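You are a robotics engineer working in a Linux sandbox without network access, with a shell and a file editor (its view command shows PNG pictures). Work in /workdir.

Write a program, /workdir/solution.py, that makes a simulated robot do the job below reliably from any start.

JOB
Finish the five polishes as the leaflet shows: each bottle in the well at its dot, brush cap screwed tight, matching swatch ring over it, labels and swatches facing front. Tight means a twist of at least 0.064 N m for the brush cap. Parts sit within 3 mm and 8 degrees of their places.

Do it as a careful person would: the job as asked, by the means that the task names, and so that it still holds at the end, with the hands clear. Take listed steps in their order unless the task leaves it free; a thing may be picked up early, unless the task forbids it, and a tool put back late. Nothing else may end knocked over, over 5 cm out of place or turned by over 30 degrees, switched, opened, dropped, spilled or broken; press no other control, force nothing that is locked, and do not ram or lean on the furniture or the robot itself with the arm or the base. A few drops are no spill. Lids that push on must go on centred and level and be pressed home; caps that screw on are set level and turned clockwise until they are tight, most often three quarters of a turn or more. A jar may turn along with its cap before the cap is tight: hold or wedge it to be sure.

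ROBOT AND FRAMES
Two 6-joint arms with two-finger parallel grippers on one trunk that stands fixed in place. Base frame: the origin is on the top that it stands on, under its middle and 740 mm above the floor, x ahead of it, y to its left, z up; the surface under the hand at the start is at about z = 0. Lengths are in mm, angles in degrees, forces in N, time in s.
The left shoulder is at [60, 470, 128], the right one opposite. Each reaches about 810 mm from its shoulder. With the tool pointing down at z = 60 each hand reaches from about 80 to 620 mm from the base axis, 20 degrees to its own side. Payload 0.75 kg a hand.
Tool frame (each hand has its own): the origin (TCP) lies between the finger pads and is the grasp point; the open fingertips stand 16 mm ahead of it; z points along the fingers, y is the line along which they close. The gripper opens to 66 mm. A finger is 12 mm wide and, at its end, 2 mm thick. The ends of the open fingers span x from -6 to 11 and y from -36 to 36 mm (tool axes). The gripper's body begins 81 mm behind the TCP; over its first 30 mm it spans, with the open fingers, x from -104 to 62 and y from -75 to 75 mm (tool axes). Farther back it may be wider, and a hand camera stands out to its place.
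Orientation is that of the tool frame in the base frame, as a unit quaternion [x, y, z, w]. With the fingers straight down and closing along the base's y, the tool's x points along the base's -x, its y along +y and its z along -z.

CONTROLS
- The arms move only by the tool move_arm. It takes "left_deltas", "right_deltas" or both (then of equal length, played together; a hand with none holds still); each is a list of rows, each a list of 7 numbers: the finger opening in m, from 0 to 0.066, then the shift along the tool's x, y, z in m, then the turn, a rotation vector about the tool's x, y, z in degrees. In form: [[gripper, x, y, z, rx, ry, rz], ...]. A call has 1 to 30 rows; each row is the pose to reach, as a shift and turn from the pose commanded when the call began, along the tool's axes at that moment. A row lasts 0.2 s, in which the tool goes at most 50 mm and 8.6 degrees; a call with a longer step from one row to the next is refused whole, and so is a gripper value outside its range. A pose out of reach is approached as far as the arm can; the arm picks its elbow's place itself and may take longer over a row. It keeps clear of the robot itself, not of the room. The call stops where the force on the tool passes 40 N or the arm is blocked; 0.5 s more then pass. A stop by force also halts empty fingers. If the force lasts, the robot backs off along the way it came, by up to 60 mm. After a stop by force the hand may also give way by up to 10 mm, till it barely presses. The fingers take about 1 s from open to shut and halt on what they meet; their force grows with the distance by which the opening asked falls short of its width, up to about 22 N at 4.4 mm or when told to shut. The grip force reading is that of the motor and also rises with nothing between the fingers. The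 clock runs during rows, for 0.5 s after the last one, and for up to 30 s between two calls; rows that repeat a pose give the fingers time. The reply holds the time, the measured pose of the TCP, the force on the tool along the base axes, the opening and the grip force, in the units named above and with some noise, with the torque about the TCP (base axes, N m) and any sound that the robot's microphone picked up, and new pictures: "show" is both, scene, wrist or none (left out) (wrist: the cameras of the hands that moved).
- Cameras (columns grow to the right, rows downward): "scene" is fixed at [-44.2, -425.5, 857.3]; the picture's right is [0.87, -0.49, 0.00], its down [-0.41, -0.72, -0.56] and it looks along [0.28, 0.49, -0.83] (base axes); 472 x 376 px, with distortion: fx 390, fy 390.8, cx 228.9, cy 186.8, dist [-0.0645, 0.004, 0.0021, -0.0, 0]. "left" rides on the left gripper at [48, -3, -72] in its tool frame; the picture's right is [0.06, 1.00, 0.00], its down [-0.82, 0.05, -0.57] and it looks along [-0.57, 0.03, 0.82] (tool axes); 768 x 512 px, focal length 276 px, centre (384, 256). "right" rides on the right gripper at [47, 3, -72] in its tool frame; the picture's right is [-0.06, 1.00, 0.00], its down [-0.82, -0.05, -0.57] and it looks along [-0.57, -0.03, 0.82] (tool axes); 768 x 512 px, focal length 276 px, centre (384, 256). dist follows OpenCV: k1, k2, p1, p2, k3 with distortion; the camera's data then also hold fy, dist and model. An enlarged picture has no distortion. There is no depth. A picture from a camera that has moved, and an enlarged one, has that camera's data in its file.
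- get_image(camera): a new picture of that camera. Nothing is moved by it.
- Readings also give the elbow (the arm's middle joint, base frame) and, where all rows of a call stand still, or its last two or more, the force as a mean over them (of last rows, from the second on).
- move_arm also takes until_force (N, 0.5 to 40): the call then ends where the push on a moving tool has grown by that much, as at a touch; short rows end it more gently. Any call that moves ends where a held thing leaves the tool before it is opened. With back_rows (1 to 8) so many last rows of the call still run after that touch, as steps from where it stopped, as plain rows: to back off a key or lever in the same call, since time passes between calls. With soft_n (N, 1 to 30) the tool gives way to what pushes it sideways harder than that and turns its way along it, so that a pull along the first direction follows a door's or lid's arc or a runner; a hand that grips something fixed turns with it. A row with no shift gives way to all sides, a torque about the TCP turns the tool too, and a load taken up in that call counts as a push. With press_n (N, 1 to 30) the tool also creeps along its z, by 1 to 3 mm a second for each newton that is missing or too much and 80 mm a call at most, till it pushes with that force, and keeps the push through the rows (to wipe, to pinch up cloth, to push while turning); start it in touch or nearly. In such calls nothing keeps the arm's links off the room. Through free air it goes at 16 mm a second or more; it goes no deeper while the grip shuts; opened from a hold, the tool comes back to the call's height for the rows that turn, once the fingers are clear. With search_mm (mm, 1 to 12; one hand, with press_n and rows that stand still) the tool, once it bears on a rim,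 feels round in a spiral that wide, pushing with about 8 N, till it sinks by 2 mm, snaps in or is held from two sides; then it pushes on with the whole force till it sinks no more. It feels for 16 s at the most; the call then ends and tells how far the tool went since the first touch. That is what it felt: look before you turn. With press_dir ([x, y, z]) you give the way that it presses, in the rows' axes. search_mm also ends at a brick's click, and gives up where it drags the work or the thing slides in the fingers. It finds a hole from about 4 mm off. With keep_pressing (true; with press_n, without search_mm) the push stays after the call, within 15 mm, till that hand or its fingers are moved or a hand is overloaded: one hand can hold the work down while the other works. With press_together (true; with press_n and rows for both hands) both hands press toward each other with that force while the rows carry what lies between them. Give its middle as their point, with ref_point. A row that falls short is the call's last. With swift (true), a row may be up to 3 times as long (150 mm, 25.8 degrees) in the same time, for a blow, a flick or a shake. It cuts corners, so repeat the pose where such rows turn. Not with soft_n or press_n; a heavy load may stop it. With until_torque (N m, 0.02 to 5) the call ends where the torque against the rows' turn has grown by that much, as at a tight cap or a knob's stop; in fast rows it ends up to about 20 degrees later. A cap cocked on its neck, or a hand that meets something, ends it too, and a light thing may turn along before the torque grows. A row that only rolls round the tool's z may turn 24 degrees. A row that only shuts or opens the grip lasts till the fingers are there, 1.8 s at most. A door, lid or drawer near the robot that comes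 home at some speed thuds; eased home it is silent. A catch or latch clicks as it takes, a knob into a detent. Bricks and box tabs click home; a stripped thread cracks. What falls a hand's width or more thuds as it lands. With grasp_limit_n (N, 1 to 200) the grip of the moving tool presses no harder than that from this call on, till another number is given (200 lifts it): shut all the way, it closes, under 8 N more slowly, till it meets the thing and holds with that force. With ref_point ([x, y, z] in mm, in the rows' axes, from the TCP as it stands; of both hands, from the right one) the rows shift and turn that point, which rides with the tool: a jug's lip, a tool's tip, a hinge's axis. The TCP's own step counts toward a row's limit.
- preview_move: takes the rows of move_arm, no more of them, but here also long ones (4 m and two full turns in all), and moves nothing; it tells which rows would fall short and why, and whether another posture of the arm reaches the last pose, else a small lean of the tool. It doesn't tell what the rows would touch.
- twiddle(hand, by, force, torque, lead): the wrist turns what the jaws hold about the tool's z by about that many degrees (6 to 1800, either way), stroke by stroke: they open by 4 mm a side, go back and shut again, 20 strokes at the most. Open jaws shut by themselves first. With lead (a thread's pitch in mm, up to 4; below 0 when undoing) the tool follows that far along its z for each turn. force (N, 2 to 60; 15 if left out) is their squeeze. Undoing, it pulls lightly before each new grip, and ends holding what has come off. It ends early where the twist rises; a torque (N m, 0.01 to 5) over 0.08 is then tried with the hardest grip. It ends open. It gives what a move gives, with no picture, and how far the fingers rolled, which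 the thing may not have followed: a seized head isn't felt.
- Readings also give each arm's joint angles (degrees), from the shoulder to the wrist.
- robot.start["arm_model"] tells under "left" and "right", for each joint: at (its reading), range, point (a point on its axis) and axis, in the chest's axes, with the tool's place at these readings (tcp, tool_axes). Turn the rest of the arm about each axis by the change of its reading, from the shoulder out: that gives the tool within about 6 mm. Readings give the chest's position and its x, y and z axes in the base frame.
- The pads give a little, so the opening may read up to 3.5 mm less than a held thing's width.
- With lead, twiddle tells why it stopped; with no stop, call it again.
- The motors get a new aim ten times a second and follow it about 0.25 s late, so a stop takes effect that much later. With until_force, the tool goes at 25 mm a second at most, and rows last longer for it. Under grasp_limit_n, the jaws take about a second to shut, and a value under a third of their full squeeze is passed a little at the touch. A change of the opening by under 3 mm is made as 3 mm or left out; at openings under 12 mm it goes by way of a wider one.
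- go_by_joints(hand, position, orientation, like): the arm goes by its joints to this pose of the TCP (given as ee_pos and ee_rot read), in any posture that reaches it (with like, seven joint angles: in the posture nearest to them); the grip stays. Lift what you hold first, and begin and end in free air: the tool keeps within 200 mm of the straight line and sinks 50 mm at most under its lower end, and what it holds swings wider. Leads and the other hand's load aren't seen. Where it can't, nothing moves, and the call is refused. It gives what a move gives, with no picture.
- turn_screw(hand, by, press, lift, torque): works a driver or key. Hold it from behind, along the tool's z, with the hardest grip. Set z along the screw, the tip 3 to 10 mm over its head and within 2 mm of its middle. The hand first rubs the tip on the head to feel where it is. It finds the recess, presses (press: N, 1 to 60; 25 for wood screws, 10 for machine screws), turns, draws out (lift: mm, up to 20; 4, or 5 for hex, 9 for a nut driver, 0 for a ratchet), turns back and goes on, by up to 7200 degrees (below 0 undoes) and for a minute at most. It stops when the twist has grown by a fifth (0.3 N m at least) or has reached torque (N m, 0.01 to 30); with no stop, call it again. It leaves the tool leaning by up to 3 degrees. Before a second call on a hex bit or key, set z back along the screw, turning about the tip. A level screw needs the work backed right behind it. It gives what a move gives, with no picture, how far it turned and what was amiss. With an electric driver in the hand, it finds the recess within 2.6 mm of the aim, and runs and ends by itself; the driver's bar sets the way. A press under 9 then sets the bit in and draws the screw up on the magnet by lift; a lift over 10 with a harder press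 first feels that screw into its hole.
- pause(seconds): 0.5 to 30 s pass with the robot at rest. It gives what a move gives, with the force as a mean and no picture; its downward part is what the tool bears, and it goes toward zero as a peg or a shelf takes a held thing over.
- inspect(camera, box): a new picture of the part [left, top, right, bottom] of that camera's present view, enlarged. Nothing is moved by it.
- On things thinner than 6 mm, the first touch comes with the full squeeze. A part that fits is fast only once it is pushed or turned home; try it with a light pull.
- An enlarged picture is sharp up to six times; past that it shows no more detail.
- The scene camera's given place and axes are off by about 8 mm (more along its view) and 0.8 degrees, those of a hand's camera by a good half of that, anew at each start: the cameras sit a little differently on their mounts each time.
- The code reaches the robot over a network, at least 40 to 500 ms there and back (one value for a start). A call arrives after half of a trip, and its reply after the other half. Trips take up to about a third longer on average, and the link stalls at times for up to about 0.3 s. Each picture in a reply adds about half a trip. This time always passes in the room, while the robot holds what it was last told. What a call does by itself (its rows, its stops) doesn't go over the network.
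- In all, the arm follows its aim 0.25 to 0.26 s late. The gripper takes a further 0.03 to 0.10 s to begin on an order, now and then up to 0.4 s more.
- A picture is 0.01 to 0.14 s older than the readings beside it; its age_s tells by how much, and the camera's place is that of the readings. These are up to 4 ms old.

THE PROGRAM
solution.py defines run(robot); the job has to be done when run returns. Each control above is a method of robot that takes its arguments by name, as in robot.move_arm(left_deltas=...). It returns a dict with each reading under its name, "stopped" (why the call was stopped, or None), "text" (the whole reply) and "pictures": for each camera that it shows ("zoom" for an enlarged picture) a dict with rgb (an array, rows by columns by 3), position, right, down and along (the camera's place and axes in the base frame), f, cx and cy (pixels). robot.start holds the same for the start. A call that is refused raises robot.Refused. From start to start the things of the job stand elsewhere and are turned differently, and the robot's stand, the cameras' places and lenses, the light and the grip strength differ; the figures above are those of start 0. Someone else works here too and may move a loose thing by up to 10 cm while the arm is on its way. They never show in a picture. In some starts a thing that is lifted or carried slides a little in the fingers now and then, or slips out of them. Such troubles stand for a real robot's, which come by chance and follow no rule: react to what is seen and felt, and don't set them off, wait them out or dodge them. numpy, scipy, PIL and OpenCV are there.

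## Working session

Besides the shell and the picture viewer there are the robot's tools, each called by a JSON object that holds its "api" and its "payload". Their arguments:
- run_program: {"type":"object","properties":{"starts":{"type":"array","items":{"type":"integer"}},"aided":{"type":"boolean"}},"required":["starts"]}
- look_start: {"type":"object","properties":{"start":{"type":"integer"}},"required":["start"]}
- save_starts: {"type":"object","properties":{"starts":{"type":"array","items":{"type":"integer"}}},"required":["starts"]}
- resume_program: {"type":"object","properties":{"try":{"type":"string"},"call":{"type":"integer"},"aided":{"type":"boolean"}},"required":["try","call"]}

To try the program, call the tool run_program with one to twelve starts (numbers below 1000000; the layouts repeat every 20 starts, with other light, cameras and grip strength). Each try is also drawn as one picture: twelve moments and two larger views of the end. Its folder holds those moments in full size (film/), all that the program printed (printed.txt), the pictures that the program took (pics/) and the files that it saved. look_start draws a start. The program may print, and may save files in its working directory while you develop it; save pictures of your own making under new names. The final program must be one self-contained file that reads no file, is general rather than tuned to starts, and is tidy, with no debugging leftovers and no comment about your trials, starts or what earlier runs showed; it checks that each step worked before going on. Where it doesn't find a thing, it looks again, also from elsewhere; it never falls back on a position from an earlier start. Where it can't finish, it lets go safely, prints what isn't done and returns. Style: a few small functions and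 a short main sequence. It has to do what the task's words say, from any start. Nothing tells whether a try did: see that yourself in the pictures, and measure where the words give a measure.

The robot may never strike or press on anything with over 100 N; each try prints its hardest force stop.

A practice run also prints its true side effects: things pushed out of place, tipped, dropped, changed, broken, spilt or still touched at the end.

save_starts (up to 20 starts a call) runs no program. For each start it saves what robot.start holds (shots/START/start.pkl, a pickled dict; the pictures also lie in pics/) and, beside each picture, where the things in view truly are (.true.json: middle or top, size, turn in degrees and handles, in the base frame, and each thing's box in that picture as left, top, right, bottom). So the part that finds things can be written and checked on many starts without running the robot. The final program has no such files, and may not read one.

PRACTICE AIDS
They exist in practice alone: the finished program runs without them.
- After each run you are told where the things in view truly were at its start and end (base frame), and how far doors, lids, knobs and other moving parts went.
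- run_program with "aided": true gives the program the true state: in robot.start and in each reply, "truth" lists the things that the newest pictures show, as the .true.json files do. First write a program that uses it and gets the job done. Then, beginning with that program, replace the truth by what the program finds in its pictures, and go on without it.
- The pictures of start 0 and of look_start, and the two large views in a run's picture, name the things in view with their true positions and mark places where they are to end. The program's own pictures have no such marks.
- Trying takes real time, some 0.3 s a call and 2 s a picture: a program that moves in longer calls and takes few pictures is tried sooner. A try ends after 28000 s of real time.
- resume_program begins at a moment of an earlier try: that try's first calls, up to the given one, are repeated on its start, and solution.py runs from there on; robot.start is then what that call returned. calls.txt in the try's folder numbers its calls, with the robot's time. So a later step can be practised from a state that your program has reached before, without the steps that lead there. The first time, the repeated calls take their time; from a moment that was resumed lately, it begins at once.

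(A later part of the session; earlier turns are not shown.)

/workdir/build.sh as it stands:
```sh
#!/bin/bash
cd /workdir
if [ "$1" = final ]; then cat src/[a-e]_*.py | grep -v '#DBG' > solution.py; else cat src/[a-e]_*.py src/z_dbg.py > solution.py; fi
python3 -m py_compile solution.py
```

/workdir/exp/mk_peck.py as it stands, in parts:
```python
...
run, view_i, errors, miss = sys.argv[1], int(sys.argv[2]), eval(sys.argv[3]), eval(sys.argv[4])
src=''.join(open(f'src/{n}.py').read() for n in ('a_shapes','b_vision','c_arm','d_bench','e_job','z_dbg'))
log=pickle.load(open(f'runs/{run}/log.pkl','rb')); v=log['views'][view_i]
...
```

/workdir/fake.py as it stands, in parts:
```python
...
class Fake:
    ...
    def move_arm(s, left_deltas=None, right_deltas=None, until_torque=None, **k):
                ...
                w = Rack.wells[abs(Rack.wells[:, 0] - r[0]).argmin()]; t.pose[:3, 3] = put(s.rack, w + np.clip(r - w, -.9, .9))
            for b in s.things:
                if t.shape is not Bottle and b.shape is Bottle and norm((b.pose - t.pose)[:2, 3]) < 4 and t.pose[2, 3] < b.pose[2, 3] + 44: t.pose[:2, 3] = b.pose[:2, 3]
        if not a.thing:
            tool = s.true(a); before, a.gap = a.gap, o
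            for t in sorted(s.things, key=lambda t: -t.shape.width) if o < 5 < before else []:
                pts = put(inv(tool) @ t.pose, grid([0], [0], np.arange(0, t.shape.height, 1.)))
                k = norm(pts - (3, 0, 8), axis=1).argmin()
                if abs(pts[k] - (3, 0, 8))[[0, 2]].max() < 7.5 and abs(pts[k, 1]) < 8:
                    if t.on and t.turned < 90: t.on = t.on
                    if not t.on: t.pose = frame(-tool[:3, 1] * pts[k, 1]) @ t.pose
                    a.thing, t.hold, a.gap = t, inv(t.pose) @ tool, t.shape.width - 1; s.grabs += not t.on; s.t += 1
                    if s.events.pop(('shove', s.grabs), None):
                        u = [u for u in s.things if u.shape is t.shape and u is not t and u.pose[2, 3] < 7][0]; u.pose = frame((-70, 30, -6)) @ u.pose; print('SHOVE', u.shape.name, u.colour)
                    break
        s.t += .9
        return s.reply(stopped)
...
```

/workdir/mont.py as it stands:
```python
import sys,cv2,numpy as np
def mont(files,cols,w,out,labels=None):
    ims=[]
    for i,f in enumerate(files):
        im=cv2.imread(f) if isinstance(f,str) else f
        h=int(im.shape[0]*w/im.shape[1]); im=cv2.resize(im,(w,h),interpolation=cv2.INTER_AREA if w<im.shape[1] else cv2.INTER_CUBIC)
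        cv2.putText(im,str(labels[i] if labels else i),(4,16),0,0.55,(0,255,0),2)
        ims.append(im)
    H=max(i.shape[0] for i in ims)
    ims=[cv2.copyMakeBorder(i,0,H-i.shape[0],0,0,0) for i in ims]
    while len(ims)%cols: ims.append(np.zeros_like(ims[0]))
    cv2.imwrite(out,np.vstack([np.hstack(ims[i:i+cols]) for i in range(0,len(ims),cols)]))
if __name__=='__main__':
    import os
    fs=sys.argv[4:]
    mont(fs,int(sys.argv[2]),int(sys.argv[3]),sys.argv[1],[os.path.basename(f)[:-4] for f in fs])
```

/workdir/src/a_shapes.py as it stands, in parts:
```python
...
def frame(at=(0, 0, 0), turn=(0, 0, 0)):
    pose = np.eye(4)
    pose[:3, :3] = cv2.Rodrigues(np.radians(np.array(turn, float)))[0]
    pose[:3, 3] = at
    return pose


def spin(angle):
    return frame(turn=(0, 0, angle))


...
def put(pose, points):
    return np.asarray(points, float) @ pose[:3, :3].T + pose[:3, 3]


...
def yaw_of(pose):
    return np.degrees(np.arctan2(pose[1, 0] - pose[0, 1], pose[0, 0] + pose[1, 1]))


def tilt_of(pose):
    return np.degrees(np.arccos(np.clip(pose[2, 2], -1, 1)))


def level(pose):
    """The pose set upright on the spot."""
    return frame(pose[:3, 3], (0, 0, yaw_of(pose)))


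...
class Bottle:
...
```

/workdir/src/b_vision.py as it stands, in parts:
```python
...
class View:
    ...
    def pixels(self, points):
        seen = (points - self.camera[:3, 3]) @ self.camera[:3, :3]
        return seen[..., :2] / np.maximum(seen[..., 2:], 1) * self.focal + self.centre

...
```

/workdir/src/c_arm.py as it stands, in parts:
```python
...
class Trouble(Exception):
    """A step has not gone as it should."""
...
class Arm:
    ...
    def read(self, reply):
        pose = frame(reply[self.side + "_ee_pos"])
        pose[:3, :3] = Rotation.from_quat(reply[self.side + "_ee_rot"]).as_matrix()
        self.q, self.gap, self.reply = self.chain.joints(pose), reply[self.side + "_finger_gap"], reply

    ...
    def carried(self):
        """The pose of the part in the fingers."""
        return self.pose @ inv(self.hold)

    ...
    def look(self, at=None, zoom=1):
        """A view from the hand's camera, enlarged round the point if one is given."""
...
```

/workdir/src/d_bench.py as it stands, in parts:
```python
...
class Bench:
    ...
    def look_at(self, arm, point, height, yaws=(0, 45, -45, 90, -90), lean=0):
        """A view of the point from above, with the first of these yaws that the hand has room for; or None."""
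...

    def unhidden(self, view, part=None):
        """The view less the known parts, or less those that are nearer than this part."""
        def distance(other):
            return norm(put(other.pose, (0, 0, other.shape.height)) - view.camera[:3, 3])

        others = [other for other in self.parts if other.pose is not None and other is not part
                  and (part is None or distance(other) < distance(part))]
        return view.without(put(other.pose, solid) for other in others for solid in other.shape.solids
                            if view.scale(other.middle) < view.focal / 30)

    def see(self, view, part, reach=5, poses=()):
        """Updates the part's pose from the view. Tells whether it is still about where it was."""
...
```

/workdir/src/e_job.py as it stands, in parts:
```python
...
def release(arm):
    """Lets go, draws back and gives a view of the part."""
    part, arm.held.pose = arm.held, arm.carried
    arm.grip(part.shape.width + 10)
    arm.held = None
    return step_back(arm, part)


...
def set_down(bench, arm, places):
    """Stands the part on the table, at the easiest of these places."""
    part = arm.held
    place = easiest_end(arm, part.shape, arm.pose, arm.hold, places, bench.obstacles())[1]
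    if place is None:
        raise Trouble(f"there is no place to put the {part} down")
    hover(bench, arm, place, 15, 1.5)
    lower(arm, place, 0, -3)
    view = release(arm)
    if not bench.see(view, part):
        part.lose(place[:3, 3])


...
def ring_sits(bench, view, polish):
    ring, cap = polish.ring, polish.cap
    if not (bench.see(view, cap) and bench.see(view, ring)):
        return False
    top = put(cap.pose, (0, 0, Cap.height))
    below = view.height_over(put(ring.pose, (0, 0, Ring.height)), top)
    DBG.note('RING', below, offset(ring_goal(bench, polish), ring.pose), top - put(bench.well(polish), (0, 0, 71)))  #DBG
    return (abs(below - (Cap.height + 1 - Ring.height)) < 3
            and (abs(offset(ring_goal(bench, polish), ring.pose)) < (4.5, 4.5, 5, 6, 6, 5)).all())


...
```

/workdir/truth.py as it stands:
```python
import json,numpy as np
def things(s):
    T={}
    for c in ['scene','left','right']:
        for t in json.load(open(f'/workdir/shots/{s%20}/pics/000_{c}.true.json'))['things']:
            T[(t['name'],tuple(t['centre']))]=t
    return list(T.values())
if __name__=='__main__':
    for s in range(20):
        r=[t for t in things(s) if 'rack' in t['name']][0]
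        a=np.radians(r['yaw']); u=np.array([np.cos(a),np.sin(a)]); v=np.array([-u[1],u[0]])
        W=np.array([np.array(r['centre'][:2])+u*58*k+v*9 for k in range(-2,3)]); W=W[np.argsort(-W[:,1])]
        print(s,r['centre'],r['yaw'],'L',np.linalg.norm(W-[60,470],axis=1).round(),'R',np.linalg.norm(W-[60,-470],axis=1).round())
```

View /workdir/view/m.png

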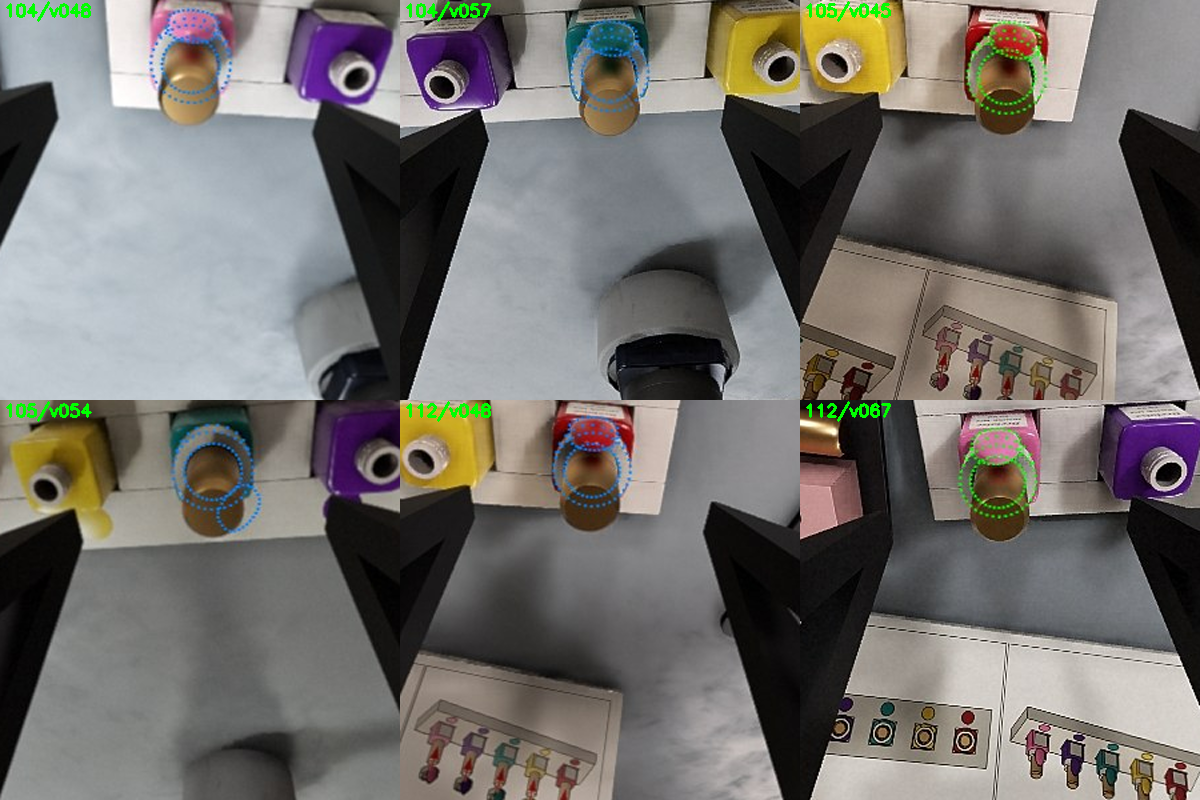

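```bash
cd /workdir && cat > ed.py <<'EOF'
def sub(p,a,b):
    p='/workdir/'+p if '/' in p or p.endswith('.py') else '/workdir/src/'+{'a':'a_shapes','b':'b_vision','c':'c_arm','d':'d_bench','e':'e_job','z':'z_dbg'}[p]+'.py'
    s=open(p).read(); assert s.count(a)==1,(p,a,s.count(a)); open(p,'w').write(s.replace(a,b))
EOF
python3 - <<'EOF'
from ed import sub
sub('e','''    ring, cap = polish.ring, polish.cap
    if not (bench.see(view, cap) and bench.see(view, ring)):
        return False
''','''    """Tells whether the view shows the ring round the foot of the cap, its swatch to the front."""
    ring, cap = polish.ring, polish.cap
    if not bench.see(view, cap):
        return False
    ring.pose = frame(put(cap.pose, (0, 0, -1)), (0, 0, yaw_of(ring.pose)))
    if not bench.see(view, ring, 1.5):
        return False
''')
sub('e','''    view = release(arm)
    if not ring_sits(bench, view, polish):
        if not bench.see(view, ring, 8):
''','''    if not ring_sits(bench, release(arm), polish):
        view = bench.look_at_front(polish)
        if ring_sits(bench, view, polish):
            return
        if not bench.see(view, ring, 8):
''')
sub('d','''    def unhidden(self''','''    def look_at_front(self, polish):
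        """A close view of the polish, if possible from the side of the dots."""
        well = level(self.well(polish))
        arm = min(self.arms, key=lambda arm: norm(arm.chain.shoulder - well[:3, 3]))
        for yaw in (0, 25, -25, 50, -50, 90, -90, 180):
            side = well @ spin(90 + yaw)
            if self.look_at(arm, put(side, (-25, 0, 0)), 120, [yaw_of(side)]):
                return arm.look(put(well, (0, 0, Bottle.neck)), 2.5)
        raise Trouble("the hand can't get a view of the polish")

    def unhidden(self''')
sub('fake.py',"if abs(pts[k] - (3, 0, 8))[[0, 2]].max() < 7.5 and abs(pts[k, 1]) < 8:","if abs(pts[k] - (3, 0, 8))[[0, 2]].max() < 7.5 + 3 * (tilt_of(t.pose) > 45) and abs(pts[k, 1]) < 8:")
EOF
./build.sh && (timeout 560 python3 fake.py 5 > fake/o5 & timeout 560 python3 fake.py 1 > fake/o1; wait); cat fake/o5 fake/o1; for n in 5 1; do cut -c1-150 fake/$n/log.txt | grep -e TROUBLE -e RING -e Error -e File | head -20; done
```

```text
things 15
5 sim 908 wall 35 calls 460
things 15
The pink polish is not done: the rack is not as it was
1 sim 918 wall 50 calls 468
BAD pink ring [236.97 -53.99  -3.3    0.     0.     3.  ]
BAD gold cap [  -1.26 -183.4    18.7     0.      0.      2.38]
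 771 c387 v77 RING 25.65 [-0.18 -0.23 -0.16 -0.74  0.08 -0.04] [0.01 0.16 0.36]
 806 c405 v80 RING 26.07 [ 0.38  1.13  0.57 -0.48  0.34 -0.15] [ 0.77 -0.38  0.64]
 839 c422 v83 RING 25.74 [-0.07  2.18  0.42 -0.62 -0.4   0.12] [2.08 0.49 0.64]
 868 c438 v86 RING 25.78 [ 0.24  1.99  0.41 -0.49 -0.28 -0.1 ] [2.02 0.17 0.8 ]
 896 c454 v89 RING 25.71 [-0.01  2.58  0.58 -0.61 -0.16  0.05] [2.57 0.5  0.86]
 383 c222 v56 TROUBLE the rack is not as it was
 394 c228 v58 TROUBLE the rack is not as it was
 405 c234 v60 TROUBLE the rack is not as it was
 415 c240 v62 TROUBLE the rack is not as it was
 426 c246 v64 TROUBLE the rack is not as it was
 436 c252 v66 TROUBLE the rack is not as it was
 771 c393 v82 RING 26.40 [-0.18 -0.52 -0.58 -0.6  -0.19 -0.26] [-0.57  0.24  0.03]
 833 c426 v88 RING 26.25 [ 0.08 -0.56 -0.09 -0.34 -0.12 -0.24] [-0.55 -0.04  0.21]
 873 c445 v91 RING 26.20 [-0.08 -0.27 -0.14 -0.11  0.19 -0.09] [-0.28  0.08  0.09]
 906 c462 v94 RING 25.80 [ 0.15 -0.22 -0.26 -0.33 -0.02  0.05] [ 0.21 -0.11  0.02]
```

```bash
cd /workdir && python3 mont.py view/m.png 2 500 fake/1/v055.jpg fake/1/v057.jpg; grep -e 'v5[45] ' fake/1/log.txt | cut -c1-150
```

```text
 364 c213 v54 see gold cap 0.95 [-0.03 -0.19  0.47 -0.18  0.18 -0.1 ]
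 367 c215 v54 settle 1 [-0.2   0.11 -0.22]
 371 c217 v54 gap 17 [ 0.27  0.06  0.35 -0.05  0.01 -0.01]
 373 c218 v54 END 14.29 [ 80.46  54.96  63.25 -57.21  97.49 123.05]
 379 c220 v55 in hand gold cap 0.84 [-0.38 -0.58  0.08 -0.37  0.25  0.13]
 379 c220 v55 see pink bottle 0.00 [-1.01  4.63  0.04  0.    0.   -0.  ]
```

View /workdir/view/m.png

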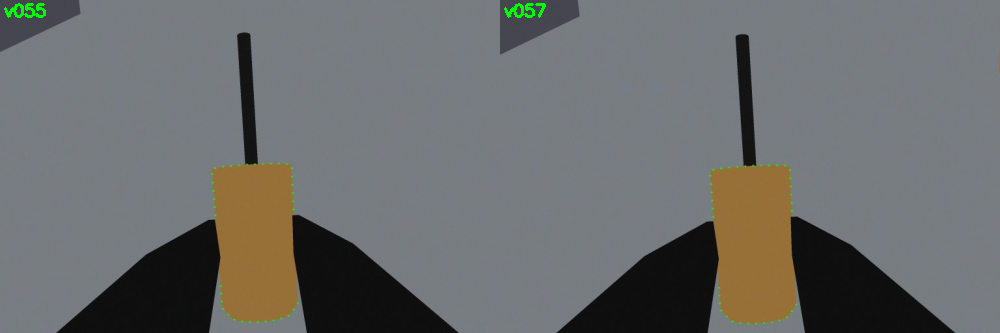

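```bash
cd /workdir && python3 - <<'EOF'
from ed import sub
sub('c','''        """A view from the hand's camera, enlarged round the point if one is given."""''','''        """A view from the hand's camera. Given points, it is enlarged round them, up to this zoom."""''')
sub('c','''            half = size / zoom / 2
            middle = np.clip(self.lens.pixels(put(inv(self.pose @ self.mount), at)), half, size - half)
''','''            pixels = self.lens.pixels(put(inv(self.pose @ self.mount), np.atleast_2d(at)))
            zoom = np.clip(min(size / (np.ptp(pixels, axis=0) + 50)), 1.1, zoom)
            half = size / zoom / 2
            middle = np.clip((pixels.min(0) + pixels.max(0)) / 2, half, size - half)
''')
sub('e',"    view = arm.look(put(goal, (0, 0, height)), zoom)","    view = arm.look(put(goal, [(0, 0, -25), (0, 0, height + 15)]), zoom)")
sub('e',"        view = arm.look(arm.carried[:3, 3], 3)","        view = arm.look(put(arm.carried, [(0, 0, -30), (0, 0, 15)]), 3)")
sub('z',"view = arm.look(arm.carried[:3, 3], 3)","view = arm.look(put(arm.carried, [(0, 0, -30), (0, 0, 15)]), 3)")
EOF
./build.sh && (timeout 560 python3 fake.py 4 > fake/o4 & timeout 560 python3 fake.py 1 > fake/o1; wait); cat fake/o4 fake/o1; for n in 4 1; do cut -c1-150 fake/$n/log.txt | grep -e TROUBLE -e PLAN -e Error -e File | head -22; done
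```

```text
things 15
The red polish is not done: the gold cap is no longer where it was
4 sim 1037 wall 43 calls 522
BAD red ring [-118.06  -12.66   -3.3    -0.     -0.   -179.  ]
BAD gold cap [  0.18  -0.32  42.     0.     0.   -14.7 ]
things 15
1 sim 957 wall 45 calls 485
  66 c33 v14 PLAN red bottle 0 8.29 left lean 10.00 [ -59.27    8.42  121.59    9.08   58.17 -149.24]
 119 c59 v21 PLAN yellow bottle 0 3.64 left lean 0.00 [ -25.13    3.92  126.34    2.24   49.66 -103.15]
 151 c76 v24 PLAN teal bottle 0 3.95 left lean 0.00 [ -22.87  -11.62  140.43    2.62   50.99 -112.38]
 202 c99 v29 PLAN purple bottle 0 3.38 left lean 0.00 [-45.23  12.86 115.65   2.54  51.32 117.42]
 237 c116 v32 PLAN pink bottle 0 4.27 left lean 0.00 [-45.83  -1.69 132.06   2.27  49.47  28.39]
 273 c136 v36 PLAN gold cap 0 10.79 right lean 25.00 [ 61.85  13.14 113.89 -30.57  53.13  95.84]
 305 c157 v41 PLAN gold cap 0 6.71 right lean 15.00 [ 51.05  13.53 110.87 -14.9   63.52 118.36]
 346 c184 v48 PLAN gold cap 0 6.01 right lean 15.00 [ 45.68   2.84 123.24 -17.58  53.21  86.2 ]
 387 c212 v55 PLAN gold cap 0 6.05 right lean 15.00 [  7.19  -9.13 134.36  17.19  48.38 -63.52]
 453 c261 v70 PLAN gold cap 0 44.24 right lean 75.00 [ 27.99 -18.08 154.15  -3.34  18.11 128.7 ]
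 494 c284 v75 TROUBLE the cap has not slipped over the neck
 502 c290 v77 PLAN gold cap 0 15.70 right lean 15.00 [  62.77   35.1    78.86    9.     80.5  -150.2 ]
 511 c293 v78 TROUBLE the gold cap is no longer where it was
 525 c300 v80 PLAN gold cap 0 16.71 right lean 15.00 [  62.77   35.19   78.8     8.96   80.49 -150.18]
 534 c303 v81 TROUBLE the gold cap is no longer where it was
 547 c310 v83 PLAN gold cap 0 18.49 right lean 15.00 [  62.74   35.29   78.75    8.98   80.42 -150.22]
 556 c313 v84 TROUBLE the gold cap is no longer where it was
 569 c320 v86 PLAN gold cap 0 16.01 right lean 15.00 [  62.78   35.16   78.79    9.01   80.52 -150.18]
 578 c323 v87 TROUBLE the gold cap is no longer where it was
 592 c330 v89 PLAN gold cap 0 18.59 right lean 15.00 [  62.77   35.39   78.66    8.96   80.43 -150.23]
 601 c333 v90 TROUBLE the gold cap is no longer where it was
 847 c429 v98 PLAN pink ring 20 17.15 right lean 0.00 [ 23.84  -8.3  142.54   0.78  47.12  25.52]
  79 c37 v15 PLAN pink bottle 0 10.75 left lean 10.00 [ -4.62  -3.95 134.5  -13.8   48.53  91.35]
 108 c53 v18 PLAN purple bottle 0 3.47 left lean 0.00 [-29.35  17.65 109.23  -0.59  52.63  42.86]
 135 c69 v21 PLAN teal bottle 0 2.74 left lean 0.00 [-17.59  10.72 117.89  -0.42  50.57  -9.2 ]
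 164 c85 v24 PLAN yellow bottle 0 2.90 left lean 0.00 [-47.03   9.41 119.86  -0.56  50.29   1.77]
 190 c101 v27 PLAN red bottle 0 2.58 left lean 0.00 [-30.2    0.96 129.17  -0.73  49.16 -19.05]
 221 c120 v31 PLAN gold cap 0 18.76 right lean 45.00 [ 71.86  26.09 105.53 -54.59  60.73 118.07]
 253 c141 v36 PLAN gold cap 0 10.88 right lean 25.00 [ 59.    16.06 110.12 -31.68  51.66  91.16]
 292 c167 v43 PLAN gold cap 0 6.33 right lean 15.00 [ 48.31  10.73 114.26 -17.87  50.22  72.1 ]
 332 c194 v50 PLAN gold cap 0 6.04 right lean 15.00 [ 28.53  -2.61 128.56  -5.93  40.24  15.88]
 371 c221 v57 PLAN gold cap 0 37.74 right lean 65.00 [ 65.09  22.34 118.25 -40.5   64.78   9.79]
 702 c357 v72 PLAN red ring 40 17.99 right lean 0.00 [  55.3    17.47  114.13   -0.17   49.17 -126.22]
 736 c374 v75 PLAN red ring 0 14.69 left lean 0.00 [-74.76  45.04  70.16  -0.29  64.09 -74.69]
 773 c392 v78 PLAN yellow ring 40 17.21 right lean 0.00 [  49.88   11.8   121.82   -0.12   47.17 -131.66]
 807 c409 v81 PLAN yellow ring 0 13.85 left lean 0.00 [-74.81  45.07  70.09  -0.26  64.18 -74.72]
 843 c427 v84 PLAN teal ring 0 25.60 right lean 10.00 [  25.54    4.48  130.62    7.46   53.65 -148.68]
 883 c446 v87 PLAN purple ring 0 14.23 right lean 0.00 [  59.53   23.4   105.4    -0.14   52.1  -121.8 ]
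 916 c463 v90 PLAN pink ring 0 14.43 right lean 0.00 [  43.03    6.28  128.49   -0.25   46.04 -139.53]
```

{"api": "run_program", "payload": {"starts": [121,123,124,125,130,132,136,139]}}

```text
start 121: the program ran to its end; ended at 1142 s after 761 calls; force stops 0; side effects: none; picture: runs/019_start121/film.png
truly, at the start (base frame, mm): house color rack middle [311.0, 48.0, 11.0], turned -93.0 degrees; house polish bottle middle [266.0, 421.0, 30.0], turned -87.0 degrees; house polish bottle middle [260.0, 353.0, 30.0], turned -101.0 degrees; house polish bottle middle [251.0, 267.0, 30.0], turned -139.0 degrees; house polish bottle middle [335.0, 384.0, 30.0], turned -98.0 degrees; house polish bottle middle [349.0, 311.0, 30.0], turned -162.0 degrees; swatch ring middle [243.0, -164.0, 19.0], turned -90.0 degrees; swatch ring middle [243.0, -210.0, 19.0], turned -90.0 degrees; swatch ring middle [243.0, -256.0, 19.0], turned -90.0 degrees; swatch ring middle [243.0, -302.0, 19.0], turned -90.0 degrees; swatch ring middle [244.0, -362.0, 19.0], turned 77.0 degrees; brush cap middle [312.0, -165.0, 41.0], turned -90.0 degrees; brush cap middle [312.0, -211.0, 41.0], turned -90.0 degrees; brush cap middle [312.0, -257.0, 41.0], turned -90.0 degrees; brush cap middle [285.0, -310.0, 15.0], turned 86.0 degrees; brush cap middle [312.0, -349.0, 41.0], turned -90.0 degrees
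truly, at the end (base frame, mm): house color rack middle [310.0, 50.0, 11.0], turned -92.0 degrees; house polish bottle middle [322.0, 50.0, 32.0], turned -92.0 degrees; house polish bottle middle [313.0, -67.0, 33.0], turned -93.0 degrees; house polish bottle middle [322.0, 165.0, 33.0], turned -95.0 degrees; house polish bottle middle [320.0, 108.0, 33.0], turned -92.0 degrees; house polish bottle middle [189.0, -1.0, 24.0], turned -90.0 degrees; swatch ring middle [243.0, -164.0, 19.0], turned -90.0 degrees; swatch ring middle [320.0, 165.0, 58.0], turned -90.0 degrees; swatch ring middle [311.0, -67.0, 58.0], turned -95.0 degrees; swatch ring middle [243.0, -302.0, 19.0], turned -90.0 degrees; swatch ring middle [244.0, -362.0, 19.0], turned 77.0 degrees; brush cap middle [322.0, 165.0, 48.0], turned -52.0 degrees; brush cap middle [323.0, 109.0, 58.0], turned -91.0 degrees; brush cap middle [336.0, 49.0, 40.0], turned -86.0 degrees; brush cap middle [282.0, -310.0, 15.0], turned 173.0 degrees; brush cap middle [313.0, -67.0, 48.0], turned -64.0 degrees
The yellow polish is not done: the gold cap is no longer where it was
The teal polish is not done: the rack is not as it was
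The purple polish is not done: the purple bottle does not go in

start 123: the program ran to its end; ended at 1554 s after 1005 calls; force stops 1, the hardest at 48 N; side effects: none; picture: runs/019_start123/film.png
truly, at the start (base frame, mm): house color rack middle [284.0, 47.0, 11.0], turned -79.0 degrees; house polish bottle middle [248.0, 398.0, 30.0], turned 22.0 degrees; house polish bottle middle [256.0, 351.0, 30.0], turned -91.0 degrees; house polish bottle middle [267.0, 284.0, 30.0], turned -80.0 degrees; house polish bottle middle [324.0, 395.0, 30.0], turned -88.0 degrees; house polish bottle middle [332.0, 324.0, 30.0], turned -74.0 degrees; swatch ring middle [257.0, -166.0, 19.0], turned -93.0 degrees; swatch ring middle [255.0, -212.0, 19.0], turned -93.0 degrees; swatch ring middle [253.0, -258.0, 19.0], turned -93.0 degrees; swatch ring middle [251.0, -304.0, 19.0], turned -93.0 degrees; swatch ring middle [243.0, -364.0, 19.0], turned 176.0 degrees; brush cap middle [326.0, -169.0, 41.0], turned -93.0 degrees; brush cap middle [324.0, -215.0, 41.0], turned -93.0 degrees; brush cap middle [348.0, -277.0, 15.0], turned 93.0 degrees; brush cap middle [320.0, -307.0, 41.0], turned -93.0 degrees; brush cap middle [318.0, -353.0, 41.0], turned -93.0 degrees
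truly, at the end (base frame, mm): 
The left hand is not clear yet: the gold cap does not go in
The left hand is not clear yet: the gold cap does not go in
The left hand is not clear yet: the gold cap does not go in
The red polish is not done: the red bottle is no longer where it was
The yellow polish is not done: the rack is not as it was
The pink polish is not done: the rack is not as it was

start 124: the program ran to its end; ended at 1483 s after 906 calls; force stops 0; side effects: none; picture: runs/019_start124/film.png
truly, at the start (base frame, mm): house color rack middle [226.0, 19.0, 11.0], turned 87.0 degrees; house polish bottle middle [219.0, 402.0, 30.0], turned -91.0 degrees; house polish bottle middle [212.0, 316.0, 30.0], turned -74.0 degrees; house polish bottle middle [203.0, 267.0, 30.0], turned -94.0 degrees; house polish bottle middle [285.0, 361.0, 30.0], turned -102.0 degrees; house polish bottle middle [276.0, 257.0, 30.0], turned 17.0 degrees; swatch ring middle [218.0, -215.0, 19.0], turned -92.0 degrees; swatch ring middle [217.0, -261.0, 19.0], turned -92.0 degrees; swatch ring middle [215.0, -307.0, 19.0], turned -92.0 degrees; swatch ring middle [213.0, -353.0, 19.0], turned -92.0 degrees; swatch ring middle [212.0, -399.0, 19.0], turned -92.0 degrees; brush cap middle [287.0, -217.0, 41.0], turned -92.0 degrees; brush cap middle [286.0, -263.0, 41.0], turned -92.0 degrees; brush cap middle [284.0, -309.0, 41.0], turned -92.0 degrees; brush cap middle [256.0, -358.0, 15.0], turned -100.0 degrees; brush cap middle [281.0, -401.0, 41.0], turned -92.0 degrees
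truly, at the end (base frame, mm): house color rack middle [226.0, 19.0, 11.0], turned 87.0 degrees; house polish bottle middle [219.0, 19.0, 33.0], turned 84.0 degrees; house polish bottle middle [226.0, 135.0, 33.0], turned 84.0 degrees; house polish bottle middle [213.0, -97.0, 33.0], turned 87.0 degrees; house polish bottle middle [216.0, -39.0, 33.0], turned 87.0 degrees; house polish bottle middle [222.0, 78.0, 33.0], turned 85.0 degrees; swatch ring middle [218.0, -215.0, 19.0], turned -92.0 degrees; swatch ring middle [217.0, -261.0, 19.0], turned -92.0 degrees; swatch ring middle [215.0, -307.0, 19.0], turned -92.0 degrees; swatch ring middle [213.0, -353.0, 19.0], turned -92.0 degrees; swatch ring middle [212.0, -399.0, 19.0], turned -92.0 degrees; brush cap middle [226.0, 135.0, 48.0], turned -50.0 degrees; brush cap middle [222.0, 78.0, 48.0], turned -66.0 degrees; brush cap middle [219.0, 19.0, 48.0], turned -69.0 degrees; brush cap middle [254.0, -357.0, 15.0], turned 172.0 degrees; brush cap middle [132.0, 4.0, 9.0], turned 152.0 degrees
The right hand is not clear yet: the gold cap does not go in
The red polish is not done: the fingers have missed the gold cap
The yellow polish is not done: the rack is not as it was
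The teal polish is not done: the fingers have missed the teal ring
The purple polish is not done: the fingers have missed the purple ring
The pink polish is not done: the fingers have missed the pink ring

start 125: the program ran to its end; ended at 967 s after 599 calls; force stops 0; side effects: none; picture: runs/019_start125/film.png
truly, at the start (base frame, mm): house color rack middle [300.0, 39.0, 11.0], turned -83.0 degrees; house polish bottle middle [271.0, 439.0, 30.0], turned -81.0 degrees; house polish bottle middle [272.0, 371.0, 30.0], turned -95.0 degrees; house polish bottle middle [278.0, 303.0, 30.0], turned -84.0 degrees; house polish bottle middle [343.0, 409.0, 30.0], turned -92.0 degrees; house polish bottle middle [342.0, 350.0, 30.0], turned 108.0 degrees; swatch ring middle [261.0, -168.0, 19.0], turned -90.0 degrees; swatch ring middle [261.0, -214.0, 19.0], turned -90.0 degrees; swatch ring middle [261.0, -260.0, 19.0], turned -90.0 degrees; swatch ring middle [261.0, -306.0, 19.0], turned -90.0 degrees; swatch ring middle [261.0, -352.0, 19.0], turned -90.0 degrees; brush cap middle [330.0, -168.0, 41.0], turned -90.0 degrees; brush cap middle [330.0, -214.0, 41.0], turned -90.0 degrees; brush cap middle [330.0, -260.0, 41.0], turned -90.0 degrees; brush cap middle [330.0, -306.0, 41.0], turned -90.0 degrees; brush cap middle [330.0, -352.0, 41.0], turned -90.0 degrees
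truly, at the end (base frame, mm): house color rack middle [300.0, 40.0, 11.0], turned -83.0 degrees; house polish bottle middle [306.0, 40.0, 33.0], turned -87.0 degrees; house polish bottle middle [320.0, -75.0, 33.0], turned -85.0 degrees; house polish bottle middle [294.0, 156.0, 33.0], turned -83.0 degrees; house polish bottle middle [300.0, 97.0, 33.0], turned -83.0 degrees; house polish bottle middle [313.0, -17.0, 33.0], turned -86.0 degrees; swatch ring middle [312.0, -18.0, 58.0], turned -88.0 degrees; swatch ring middle [262.0, -210.0, 19.0], turned -90.0 degrees; swatch ring middle [318.0, -75.0, 58.0], turned -84.0 degrees; swatch ring middle [305.0, 40.0, 58.0], turned -87.0 degrees; swatch ring middle [261.0, -348.0, 19.0], turned -90.0 degrees; brush cap middle [294.0, 156.0, 54.0], turned -39.0 degrees; brush cap middle [83.0, -25.0, 9.0], turned 77.0 degrees; brush cap middle [306.0, 40.0, 48.0], turned -56.0 degrees; brush cap middle [313.0, -17.0, 48.0], turned -69.0 degrees; brush cap middle [320.0, -75.0, 48.0], turned -56.0 degrees
The red polish is not done: neither hand can take the gold cap
The yellow polish is not done: the gold cap does not go in

start 130: the program ran to its end; ended at 893 s after 583 calls; force stops 0; side effects: none; picture: runs/019_start130/film.png
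truly, at the start (base frame, mm): house color rack middle [313.0, 59.0, 11.0], turned -72.0 degrees; house polish bottle middle [284.0, 428.0, 30.0], turned -83.0 degrees; house polish bottle middle [274.0, 351.0, 30.0], turned 5.0 degrees; house polish bottle middle [288.0, 292.0, 30.0], turned -86.0 degrees; house polish bottle middle [356.0, 397.0, 30.0], turned -94.0 degrees; house polish bottle middle [356.0, 326.0, 30.0], turned -80.0 degrees; swatch ring middle [255.0, -169.0, 19.0], turned -88.0 degrees; swatch ring middle [256.0, -215.0, 19.0], turned -88.0 degrees; swatch ring middle [258.0, -261.0, 19.0], turned -88.0 degrees; swatch ring middle [260.0, -307.0, 19.0], turned -88.0 degrees; swatch ring middle [261.0, -373.0, 19.0], turned -171.0 degrees; brush cap middle [323.0, -166.0, 41.0], turned -88.0 degrees; brush cap middle [325.0, -212.0, 41.0], turned -88.0 degrees; brush cap middle [327.0, -258.0, 41.0], turned -88.0 degrees; brush cap middle [329.0, -304.0, 41.0], turned -88.0 degrees; brush cap middle [330.0, -350.0, 41.0], turned -88.0 degrees
truly, at the end (base frame, mm): house color rack middle [313.0, 59.0, 11.0], turned -72.0 degrees; house polish bottle middle [319.0, 61.0, 33.0], turned -75.0 degrees; house polish bottle middle [355.0, -50.0, 33.0], turned -73.0 degrees; house polish bottle middle [283.0, 172.0, 33.0], turned -72.0 degrees; house polish bottle middle [300.0, 117.0, 33.0], turned -72.0 degrees; house polish bottle middle [337.0, 7.0, 33.0], turned -73.0 degrees; swatch ring middle [335.0, 7.0, 58.0], turned -74.0 degrees; swatch ring middle [281.0, 172.0, 58.0], turned -67.0 degrees; swatch ring middle [258.0, -261.0, 19.0], turned -88.0 degrees; swatch ring middle [318.0, 61.0, 58.0], turned -73.0 degrees; swatch ring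 middle [298.0, 117.0, 58.0], turned -70.0 degrees; brush cap middle [323.0, -167.0, 41.0], turned -88.0 degrees; brush cap middle [283.0, 172.0, 48.0], turned -35.0 degrees; brush cap middle [300.0, 117.0, 48.0], turned 21.0 degrees; brush cap middle [319.0, 61.0, 48.0], turned -90.0 degrees; brush cap middle [337.0, 7.0, 48.0], turned -58.0 degrees
The pink polish is not done: neither hand can take the gold cap

start 132: the program ran to its end; ended at 1193 s after 780 calls; force stops 0; side effects: none; picture: runs/019_start132/film.png
truly, at the start (base frame, mm): house color rack middle [328.0, -14.0, 11.0], turned -82.0 degrees; house polish bottle middle [340.0, 394.0, 30.0], turned -91.0 degrees; house polish bottle middle [329.0, 327.0, 30.0], turned -105.0 degrees; house polish bottle middle [324.0, 259.0, 30.0], turned -94.0 degrees; house polish bottle middle [406.0, 352.0, 30.0], turned -102.0 degrees; house polish bottle middle [396.0, 282.0, 30.0], turned -88.0 degrees; swatch ring middle [311.0, -218.0, 19.0], turned -90.0 degrees; swatch ring middle [311.0, -264.0, 19.0], turned -90.0 degrees; swatch ring middle [311.0, -310.0, 19.0], turned -90.0 degrees; swatch ring middle [311.0, -356.0, 19.0], turned -90.0 degrees; swatch ring middle [311.0, -402.0, 19.0], turned -90.0 degrees; brush cap middle [352.0, -229.0, 15.0], turned 87.0 degrees; brush cap middle [380.0, -264.0, 41.0], turned -90.0 degrees; brush cap middle [380.0, -310.0, 41.0], turned -90.0 degrees; brush cap middle [380.0, -356.0, 41.0], turned -90.0 degrees; brush cap middle [380.0, -402.0, 41.0], turned -90.0 degrees
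truly, at the end (base frame, mm): house color rack middle [333.0, -19.0, 11.0], turned -82.0 degrees; house polish bottle middle [340.0, -18.0, 33.0], turned -85.0 degrees; house polish bottle middle [355.0, -133.0, 33.0], turned -82.0 degrees; house polish bottle middle [324.0, 97.0, 33.0], turned -86.0 degrees; house polish bottle middle [333.0, 31.0, 35.0], turned -82.0 degrees; house polish bottle middle [352.0, -74.0, 32.0], turned -82.0 degrees; swatch ring middle [311.0, -220.0, 19.0], turned -88.0 degrees; swatch ring middle [322.0, 96.0, 58.0], turned -81.0 degrees; swatch ring middle [311.0, -310.0, 19.0], turned -90.0 degrees; swatch ring middle [165.0, 11.0, 13.0], turned -89.0 degrees; swatch ring middle [311.0, -402.0, 19.0], turned -90.0 degrees; brush cap middle [357.0, -136.0, 58.0], turned 161.0 degrees; brush cap middle [324.0, 97.0, 48.0], turned -105.0 degrees; brush cap middle [335.0, 20.0, 47.0], turned -107.0 degrees; brush cap middle [340.0, -18.0, 48.0], turned -57.0 degrees; brush cap middle [366.0, -72.0, 40.0], turned -67.0 degrees
The yellow polish is not done: the rack is not as it was
The teal polish is not done: the rack is not as it was
The purple polish is not done: the rack is not as it was
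The pink polish is not done: neither hand can take the gold cap

start 136: the program ran to its end; ended at 1159 s after 754 calls; force stops 0; side effects: none; picture: runs/019_start136/film.png
truly, at the start (base frame, mm): house color rack middle [324.0, -60.0, 11.0], turned 90.0 degrees; house polish bottle middle [309.0, 331.0, 30.0], turned -82.0 degrees; house polish bottle middle [309.0, 263.0, 30.0], turned -96.0 degrees; house polish bottle middle [330.0, 206.0, 30.0], turned -173.0 degrees; house polish bottle middle [381.0, 300.0, 30.0], turned -93.0 degrees; house polish bottle middle [398.0, 237.0, 30.0], turned 15.0 degrees; swatch ring middle [292.0, -269.0, 19.0], turned -87.0 degrees; swatch ring middle [295.0, -315.0, 19.0], turned -87.0 degrees; swatch ring middle [298.0, -361.0, 19.0], turned -87.0 degrees; swatch ring middle [301.0, -407.0, 19.0], turned -87.0 degrees; swatch ring middle [295.0, -464.0, 19.0], turned -166.0 degrees; brush cap middle [361.0, -265.0, 41.0], turned -87.0 degrees; brush cap middle [364.0, -311.0, 41.0], turned -87.0 degrees; brush cap middle [367.0, -357.0, 41.0], turned -87.0 degrees; brush cap middle [369.0, -403.0, 41.0], turned -87.0 degrees; brush cap middle [372.0, -449.0, 41.0], turned -87.0 degrees
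truly, at the end (base frame, mm): house color rack middle [324.0, -60.0, 11.0], turned 90.0 degrees; house polish bottle middle [318.0, -59.0, 33.0], turned 90.0 degrees; house polish bottle middle [323.0, 56.0, 32.0], turned 89.0 degrees; house polish bottle middle [335.0, 160.0, 21.0], turned 85.0 degrees; house polish bottle middle [132.0, -2.0, 24.0], turned -179.0 degrees; house polish bottle middle [318.0, -3.0, 33.0], turned 90.0 degrees; swatch ring middle [192.0, 0.0, 13.0], turned 100.0 degrees; swatch ring middle [295.0, -315.0, 19.0], turned -87.0 degrees; swatch ring middle [298.0, -361.0, 19.0], turned -87.0 degrees; swatch ring middle [179.0, -88.0, 13.0], turned 95.0 degrees; swatch ring middle [295.0, -464.0, 19.0], turned -166.0 degrees; brush cap middle [337.0, 56.0, 40.0], turned -74.0 degrees; brush cap middle [318.0, -3.0, 48.0], turned -55.0 degrees; brush cap middle [318.0, -59.0, 48.0], turned -56.0 degrees; brush cap middle [369.0, -403.0, 41.0], turned -87.0 degrees; brush cap middle [372.0, -449.0, 41.0], turned -87.0 degrees
The left hand is not clear yet: the yellow bottle does not go in
The left hand is not clear yet: the yellow bottle does not go in
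The left hand is not clear yet: the yellow bottle does not go in
The right hand is not clear yet: the teal ring has slipped out
The right hand is not clear yet: stopped in row 1 (right hand): the held thing left the tool; the commanded pose is now the measured one
The red polish is not done: neither hand can take the red bottle
The yellow polish is not done: the yellow bottle does not go in
The teal polish is not done: the teal ring does not go in
The purple polish is not done: the purple ring does not go in
The pink polish is not done: the rack is not as it was

start 139: the program ran to its end; ended at 1434 s after 774 calls; force stops 0; side effects: none; picture: runs/019_start139/film.png
truly, at the start (base frame, mm): house color rack middle [339.0, 63.0, 11.0], turned -104.0 degrees; house polish bottle middle [288.0, 449.0, 30.0], turned -108.0 degrees; house polish bottle middle [278.0, 391.0, 30.0], turned -173.0 degrees; house polish bottle middle [233.0, 324.0, 30.0], turned -111.0 degrees; house polish bottle middle [339.0, 390.0, 30.0], turned -119.0 degrees; house polish bottle middle [309.0, 325.0, 30.0], turned -105.0 degrees; swatch ring middle [282.0, -147.0, 19.0], turned -99.0 degrees; swatch ring middle [274.0, -192.0, 19.0], turned -99.0 degrees; swatch ring middle [267.0, -238.0, 19.0], turned -99.0 degrees; swatch ring middle [260.0, -283.0, 19.0], turned -99.0 degrees; swatch ring middle [253.0, -329.0, 19.0], turned -99.0 degrees; brush cap middle [350.0, -157.0, 41.0], turned -99.0 degrees; brush cap middle [343.0, -203.0, 41.0], turned -99.0 degrees; brush cap middle [335.0, -248.0, 41.0], turned -99.0 degrees; brush cap middle [328.0, -294.0, 41.0], turned -99.0 degrees; brush cap middle [321.0, -339.0, 41.0], turned -99.0 degrees
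truly, at the end (base frame, mm): house color rack middle [339.0, 62.0, 11.0], turned -104.0 degrees; house polish bottle middle [346.0, 61.0, 33.0], turned -103.0 degrees; house polish bottle middle [311.0, -50.0, 34.0], turned -104.0 degrees; house polish bottle middle [373.0, 173.0, 33.0], turned -104.0 degrees; house polish bottle middle [359.0, 118.0, 33.0], turned -104.0 degrees; house polish bottle middle [340.0, 2.0, 35.0], turned -104.0 degrees; swatch ring middle [282.0, -147.0, 19.0], turned -99.0 degrees; swatch ring middle [274.0, -192.0, 19.0], turned -99.0 degrees; swatch ring middle [267.0, -238.0, 19.0], turned -99.0 degrees; swatch ring middle [260.0, -283.0, 19.0], turned -99.0 degrees; swatch ring middle [253.0, -329.0, 19.0], turned -99.0 degrees; brush cap middle [494.0, 445.0, 9.0], turned -75.0 degrees; brush cap middle [98.0, -21.0, 9.0], turned -73.0 degrees; brush cap middle [165.0, -32.0, 9.0], turned -22.0 degrees; brush cap middle [351.0, 0.0, 47.0], turned -65.0 degrees; brush cap middle [298.0, -47.0, 43.0], turned -83.0 degrees
The left hand is not clear yet: there is no place to put the gold cap down
The left hand is not clear yet: there is no place to put the gold cap down
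The left hand is not clear yet: there is no place to put the gold cap down
The left hand is not clear yet: there is no place to put the gold cap down
The left hand is not clear yet: there is no place to put the gold cap down
The left hand is not clear yet: there is no place to put the gold cap down
The left hand is not clear yet: there is no place to put the gold cap down
The left hand is not clear yet: there is no place to put the gold cap down
The left hand is not clear yet: there is no place to put the gold cap down
The left hand is not clear yet: there is no place to put the gold cap down
The left hand is not clear yet: there is no place to put the gold cap down
The left hand is not clear yet: there is no place to put the gold cap down
The red polish is not done: the rack is not as it was
The yellow polish is not done: the gold cap does not go in
The teal polish is not done: the gold cap does not go in
The purple polish is not done: the rack is not as it was
The pink polish is not done: the rack is not as it was
```

```bash
cd /workdir; for d in runs/019*; do echo $d; grep -e TROUBLE -e ===== -e Traceback $d/log.txt | awk '{ $1=""; $2=""; print }' | cut -c1-70 | awk '/=====/{step=$3" "$4; next} {k=step": "; for(i=3;i<=NF;i++) k=k" "$i; if(k==last){n++} else {if(last) print "   ",v,last,"x"n; last=k; n=1; v=$1}} END{print "   ",v,last,"x"n}'; done
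```

```text
runs/019_start121
    v21 stand_bottle purple:  the purple bottle does not go in x6
    v30 stand_bottle teal:  the teal bottle does not go in x3
    v71 seat_cap yellow:  the cap has not slipped over the neck x1
    v73 seat_cap yellow:  the gold cap is no longer where it was x5
    v83 seat_cap teal:  the gold cap does not go in x1
    v100 screw_cap teal:  the cap is not screwed down tight x2
    v104 screw_cap teal:  the rack is not as it was x4
    v119 hang_ring pink:  the pink ring is no longer where it was x1
    v126 hang_ring pink:  the rack is not as it was x4
runs/019_start123
    v17 stand_bottle pink:  the pink bottle does not go in x2
    v41 stand_bottle red:  stopped in row 5 (left hand): the held thing left the to x1
    v46 stand_bottle red:  stopped in row 5 (left hand): the force on the tool pass x1
    v47 stand_bottle red:  the red bottle is no longer where it was x1
    v73 stand_bottle red:  the red bottle is nowhere to be seen x1
    v84 stand_bottle red:  the red bottle is no longer where it was x2
    v117 seat_cap yellow:  the cap has not slipped over the neck x4
    v140 seat_cap yellow:  the rack is not as it was x2
    v152 seat_cap teal:  the cap has not slipped over the neck x1
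    v186 screw_cap pink:  the cap is not screwed down tight x1
    v188 screw_cap pink:  the rack is not as it was x5
    v202 hang_ring teal:  the teal ring does not go in x3
    v208 hang_ring teal:  the ring does not sit right x1
    v213 hang_ring purple:  the purple ring does not go in x1
runs/019_start124
    v69 seat_cap teal:  the cap has not slipped over the neck x1
    v79 seat_cap yellow:  the gold cap does not go in x1
    v81 seat_cap yellow:  the brush has missed the bottle x1
    v83 seat_cap yellow:  the rack is not as it was x1
    v85 seat_cap yellow:  the brush has missed the bottle x1
    v86 seat_cap yellow:  the gold cap does not go in x1
    v88 seat_cap yellow:  the rack is not as it was x1
    v92 seat_cap red:  the fingers have missed the gold cap x6
    v104 hang_ring pink:  the fingers have missed the pink ring x6
    v110 hang_ring purple:  the fingers have missed the purple ring x6
    v116 hang_ring teal:  the fingers have missed the teal ring x6
runs/019_start125
    v19 stand_bottle pink:  the pink bottle does not go in x2
    v24 stand_bottle purple:  the purple bottle is no longer where it was x1
    v60 seat_cap red:  the cap has not slipped over the neck x1
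    v61 seat_cap red:  neither hand can take the gold cap x5
    v64 seat_cap yellow:  the brush has missed the bottle x1
    v65 seat_cap yellow:  the gold cap does not go in x5
runs/019_start130
    v79 seat_cap pink:  neither hand can take the gold cap x6
runs/019_start132
    v49 seat_cap yellow:  the cap has not slipped over the neck x2
    v66 seat_cap teal:  the cap has not slipped over the neck x1
    v80 seat_cap pink:  the gold cap has slipped out x1
    v82 seat_cap pink:  the fingers have missed the gold cap x1
    v83 seat_cap pink:  the gold cap is no longer where it was x2
    v87 seat_cap pink:  neither hand can take the gold cap x2
    v89 screw_cap purple:  the cap is not screwed down tight x1
    v91 screw_cap purple:  the rack is not as it was x5
    v103 screw_cap yellow:  the cap is not screwed down tight x1
    v105 screw_cap yellow:  the rack is not as it was x5
    v124 hang_ring teal:  the rack is not as it was x1
    v125 hang_ring teal:  the teal ring does not go in x1
    v127 hang_ring teal:  the rack is not as it was x2
    v130 hang_ring teal:  the teal ring does not go in x1
    v132 hang_ring teal:  the rack is not as it was x1
runs/019_start136
    v12 stand_bottle red:  stopped in row 8 (left hand): the held thing left the to x1
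    v13 stand_bottle red:  neither hand can take the red bottle x5
    v14 stand_bottle yellow:  the yellow bottle is no longer where it was x1
    v21 stand_bottle yellow:  the yellow bottle does not go in x5
    v74 seat_cap purple:  the cap has not slipped over the neck x1
    v95 screw_cap pink:  the cap is not screwed down tight x2
    v99 screw_cap pink:  the rack is not as it was x4
    v107 hang_ring purple:  the purple ring does not go in x6
    v116 hang_ring teal:  the teal ring does not go in x6
runs/019_start139
    v27 stand_bottle yellow:  stopped in row 6 (left hand): the held thing left the to x1
    v33 stand_bottle yellow:  the yellow bottle does not go in x1
    v50 seat_cap red:  the gold cap does not go in x1
    v54 seat_cap red:  the brush has missed the bottle x1
    v56 seat_cap red:  the bottle is out of sight x1
    v58 seat_cap red:  the rack is not as it was x3
    v64 seat_cap yellow:  the gold cap does not go in x6
    v73 seat_cap teal:  the gold cap does not go in x6
    v102 screw_cap pink:  the cap is not screwed down tight x1
    v104 screw_cap pink:  the rack is not as it was x5
    v114 screw_cap purple:  the cap is not screwed down tight x1
    v116 screw_cap purple:  the rack is not as it was x5
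```

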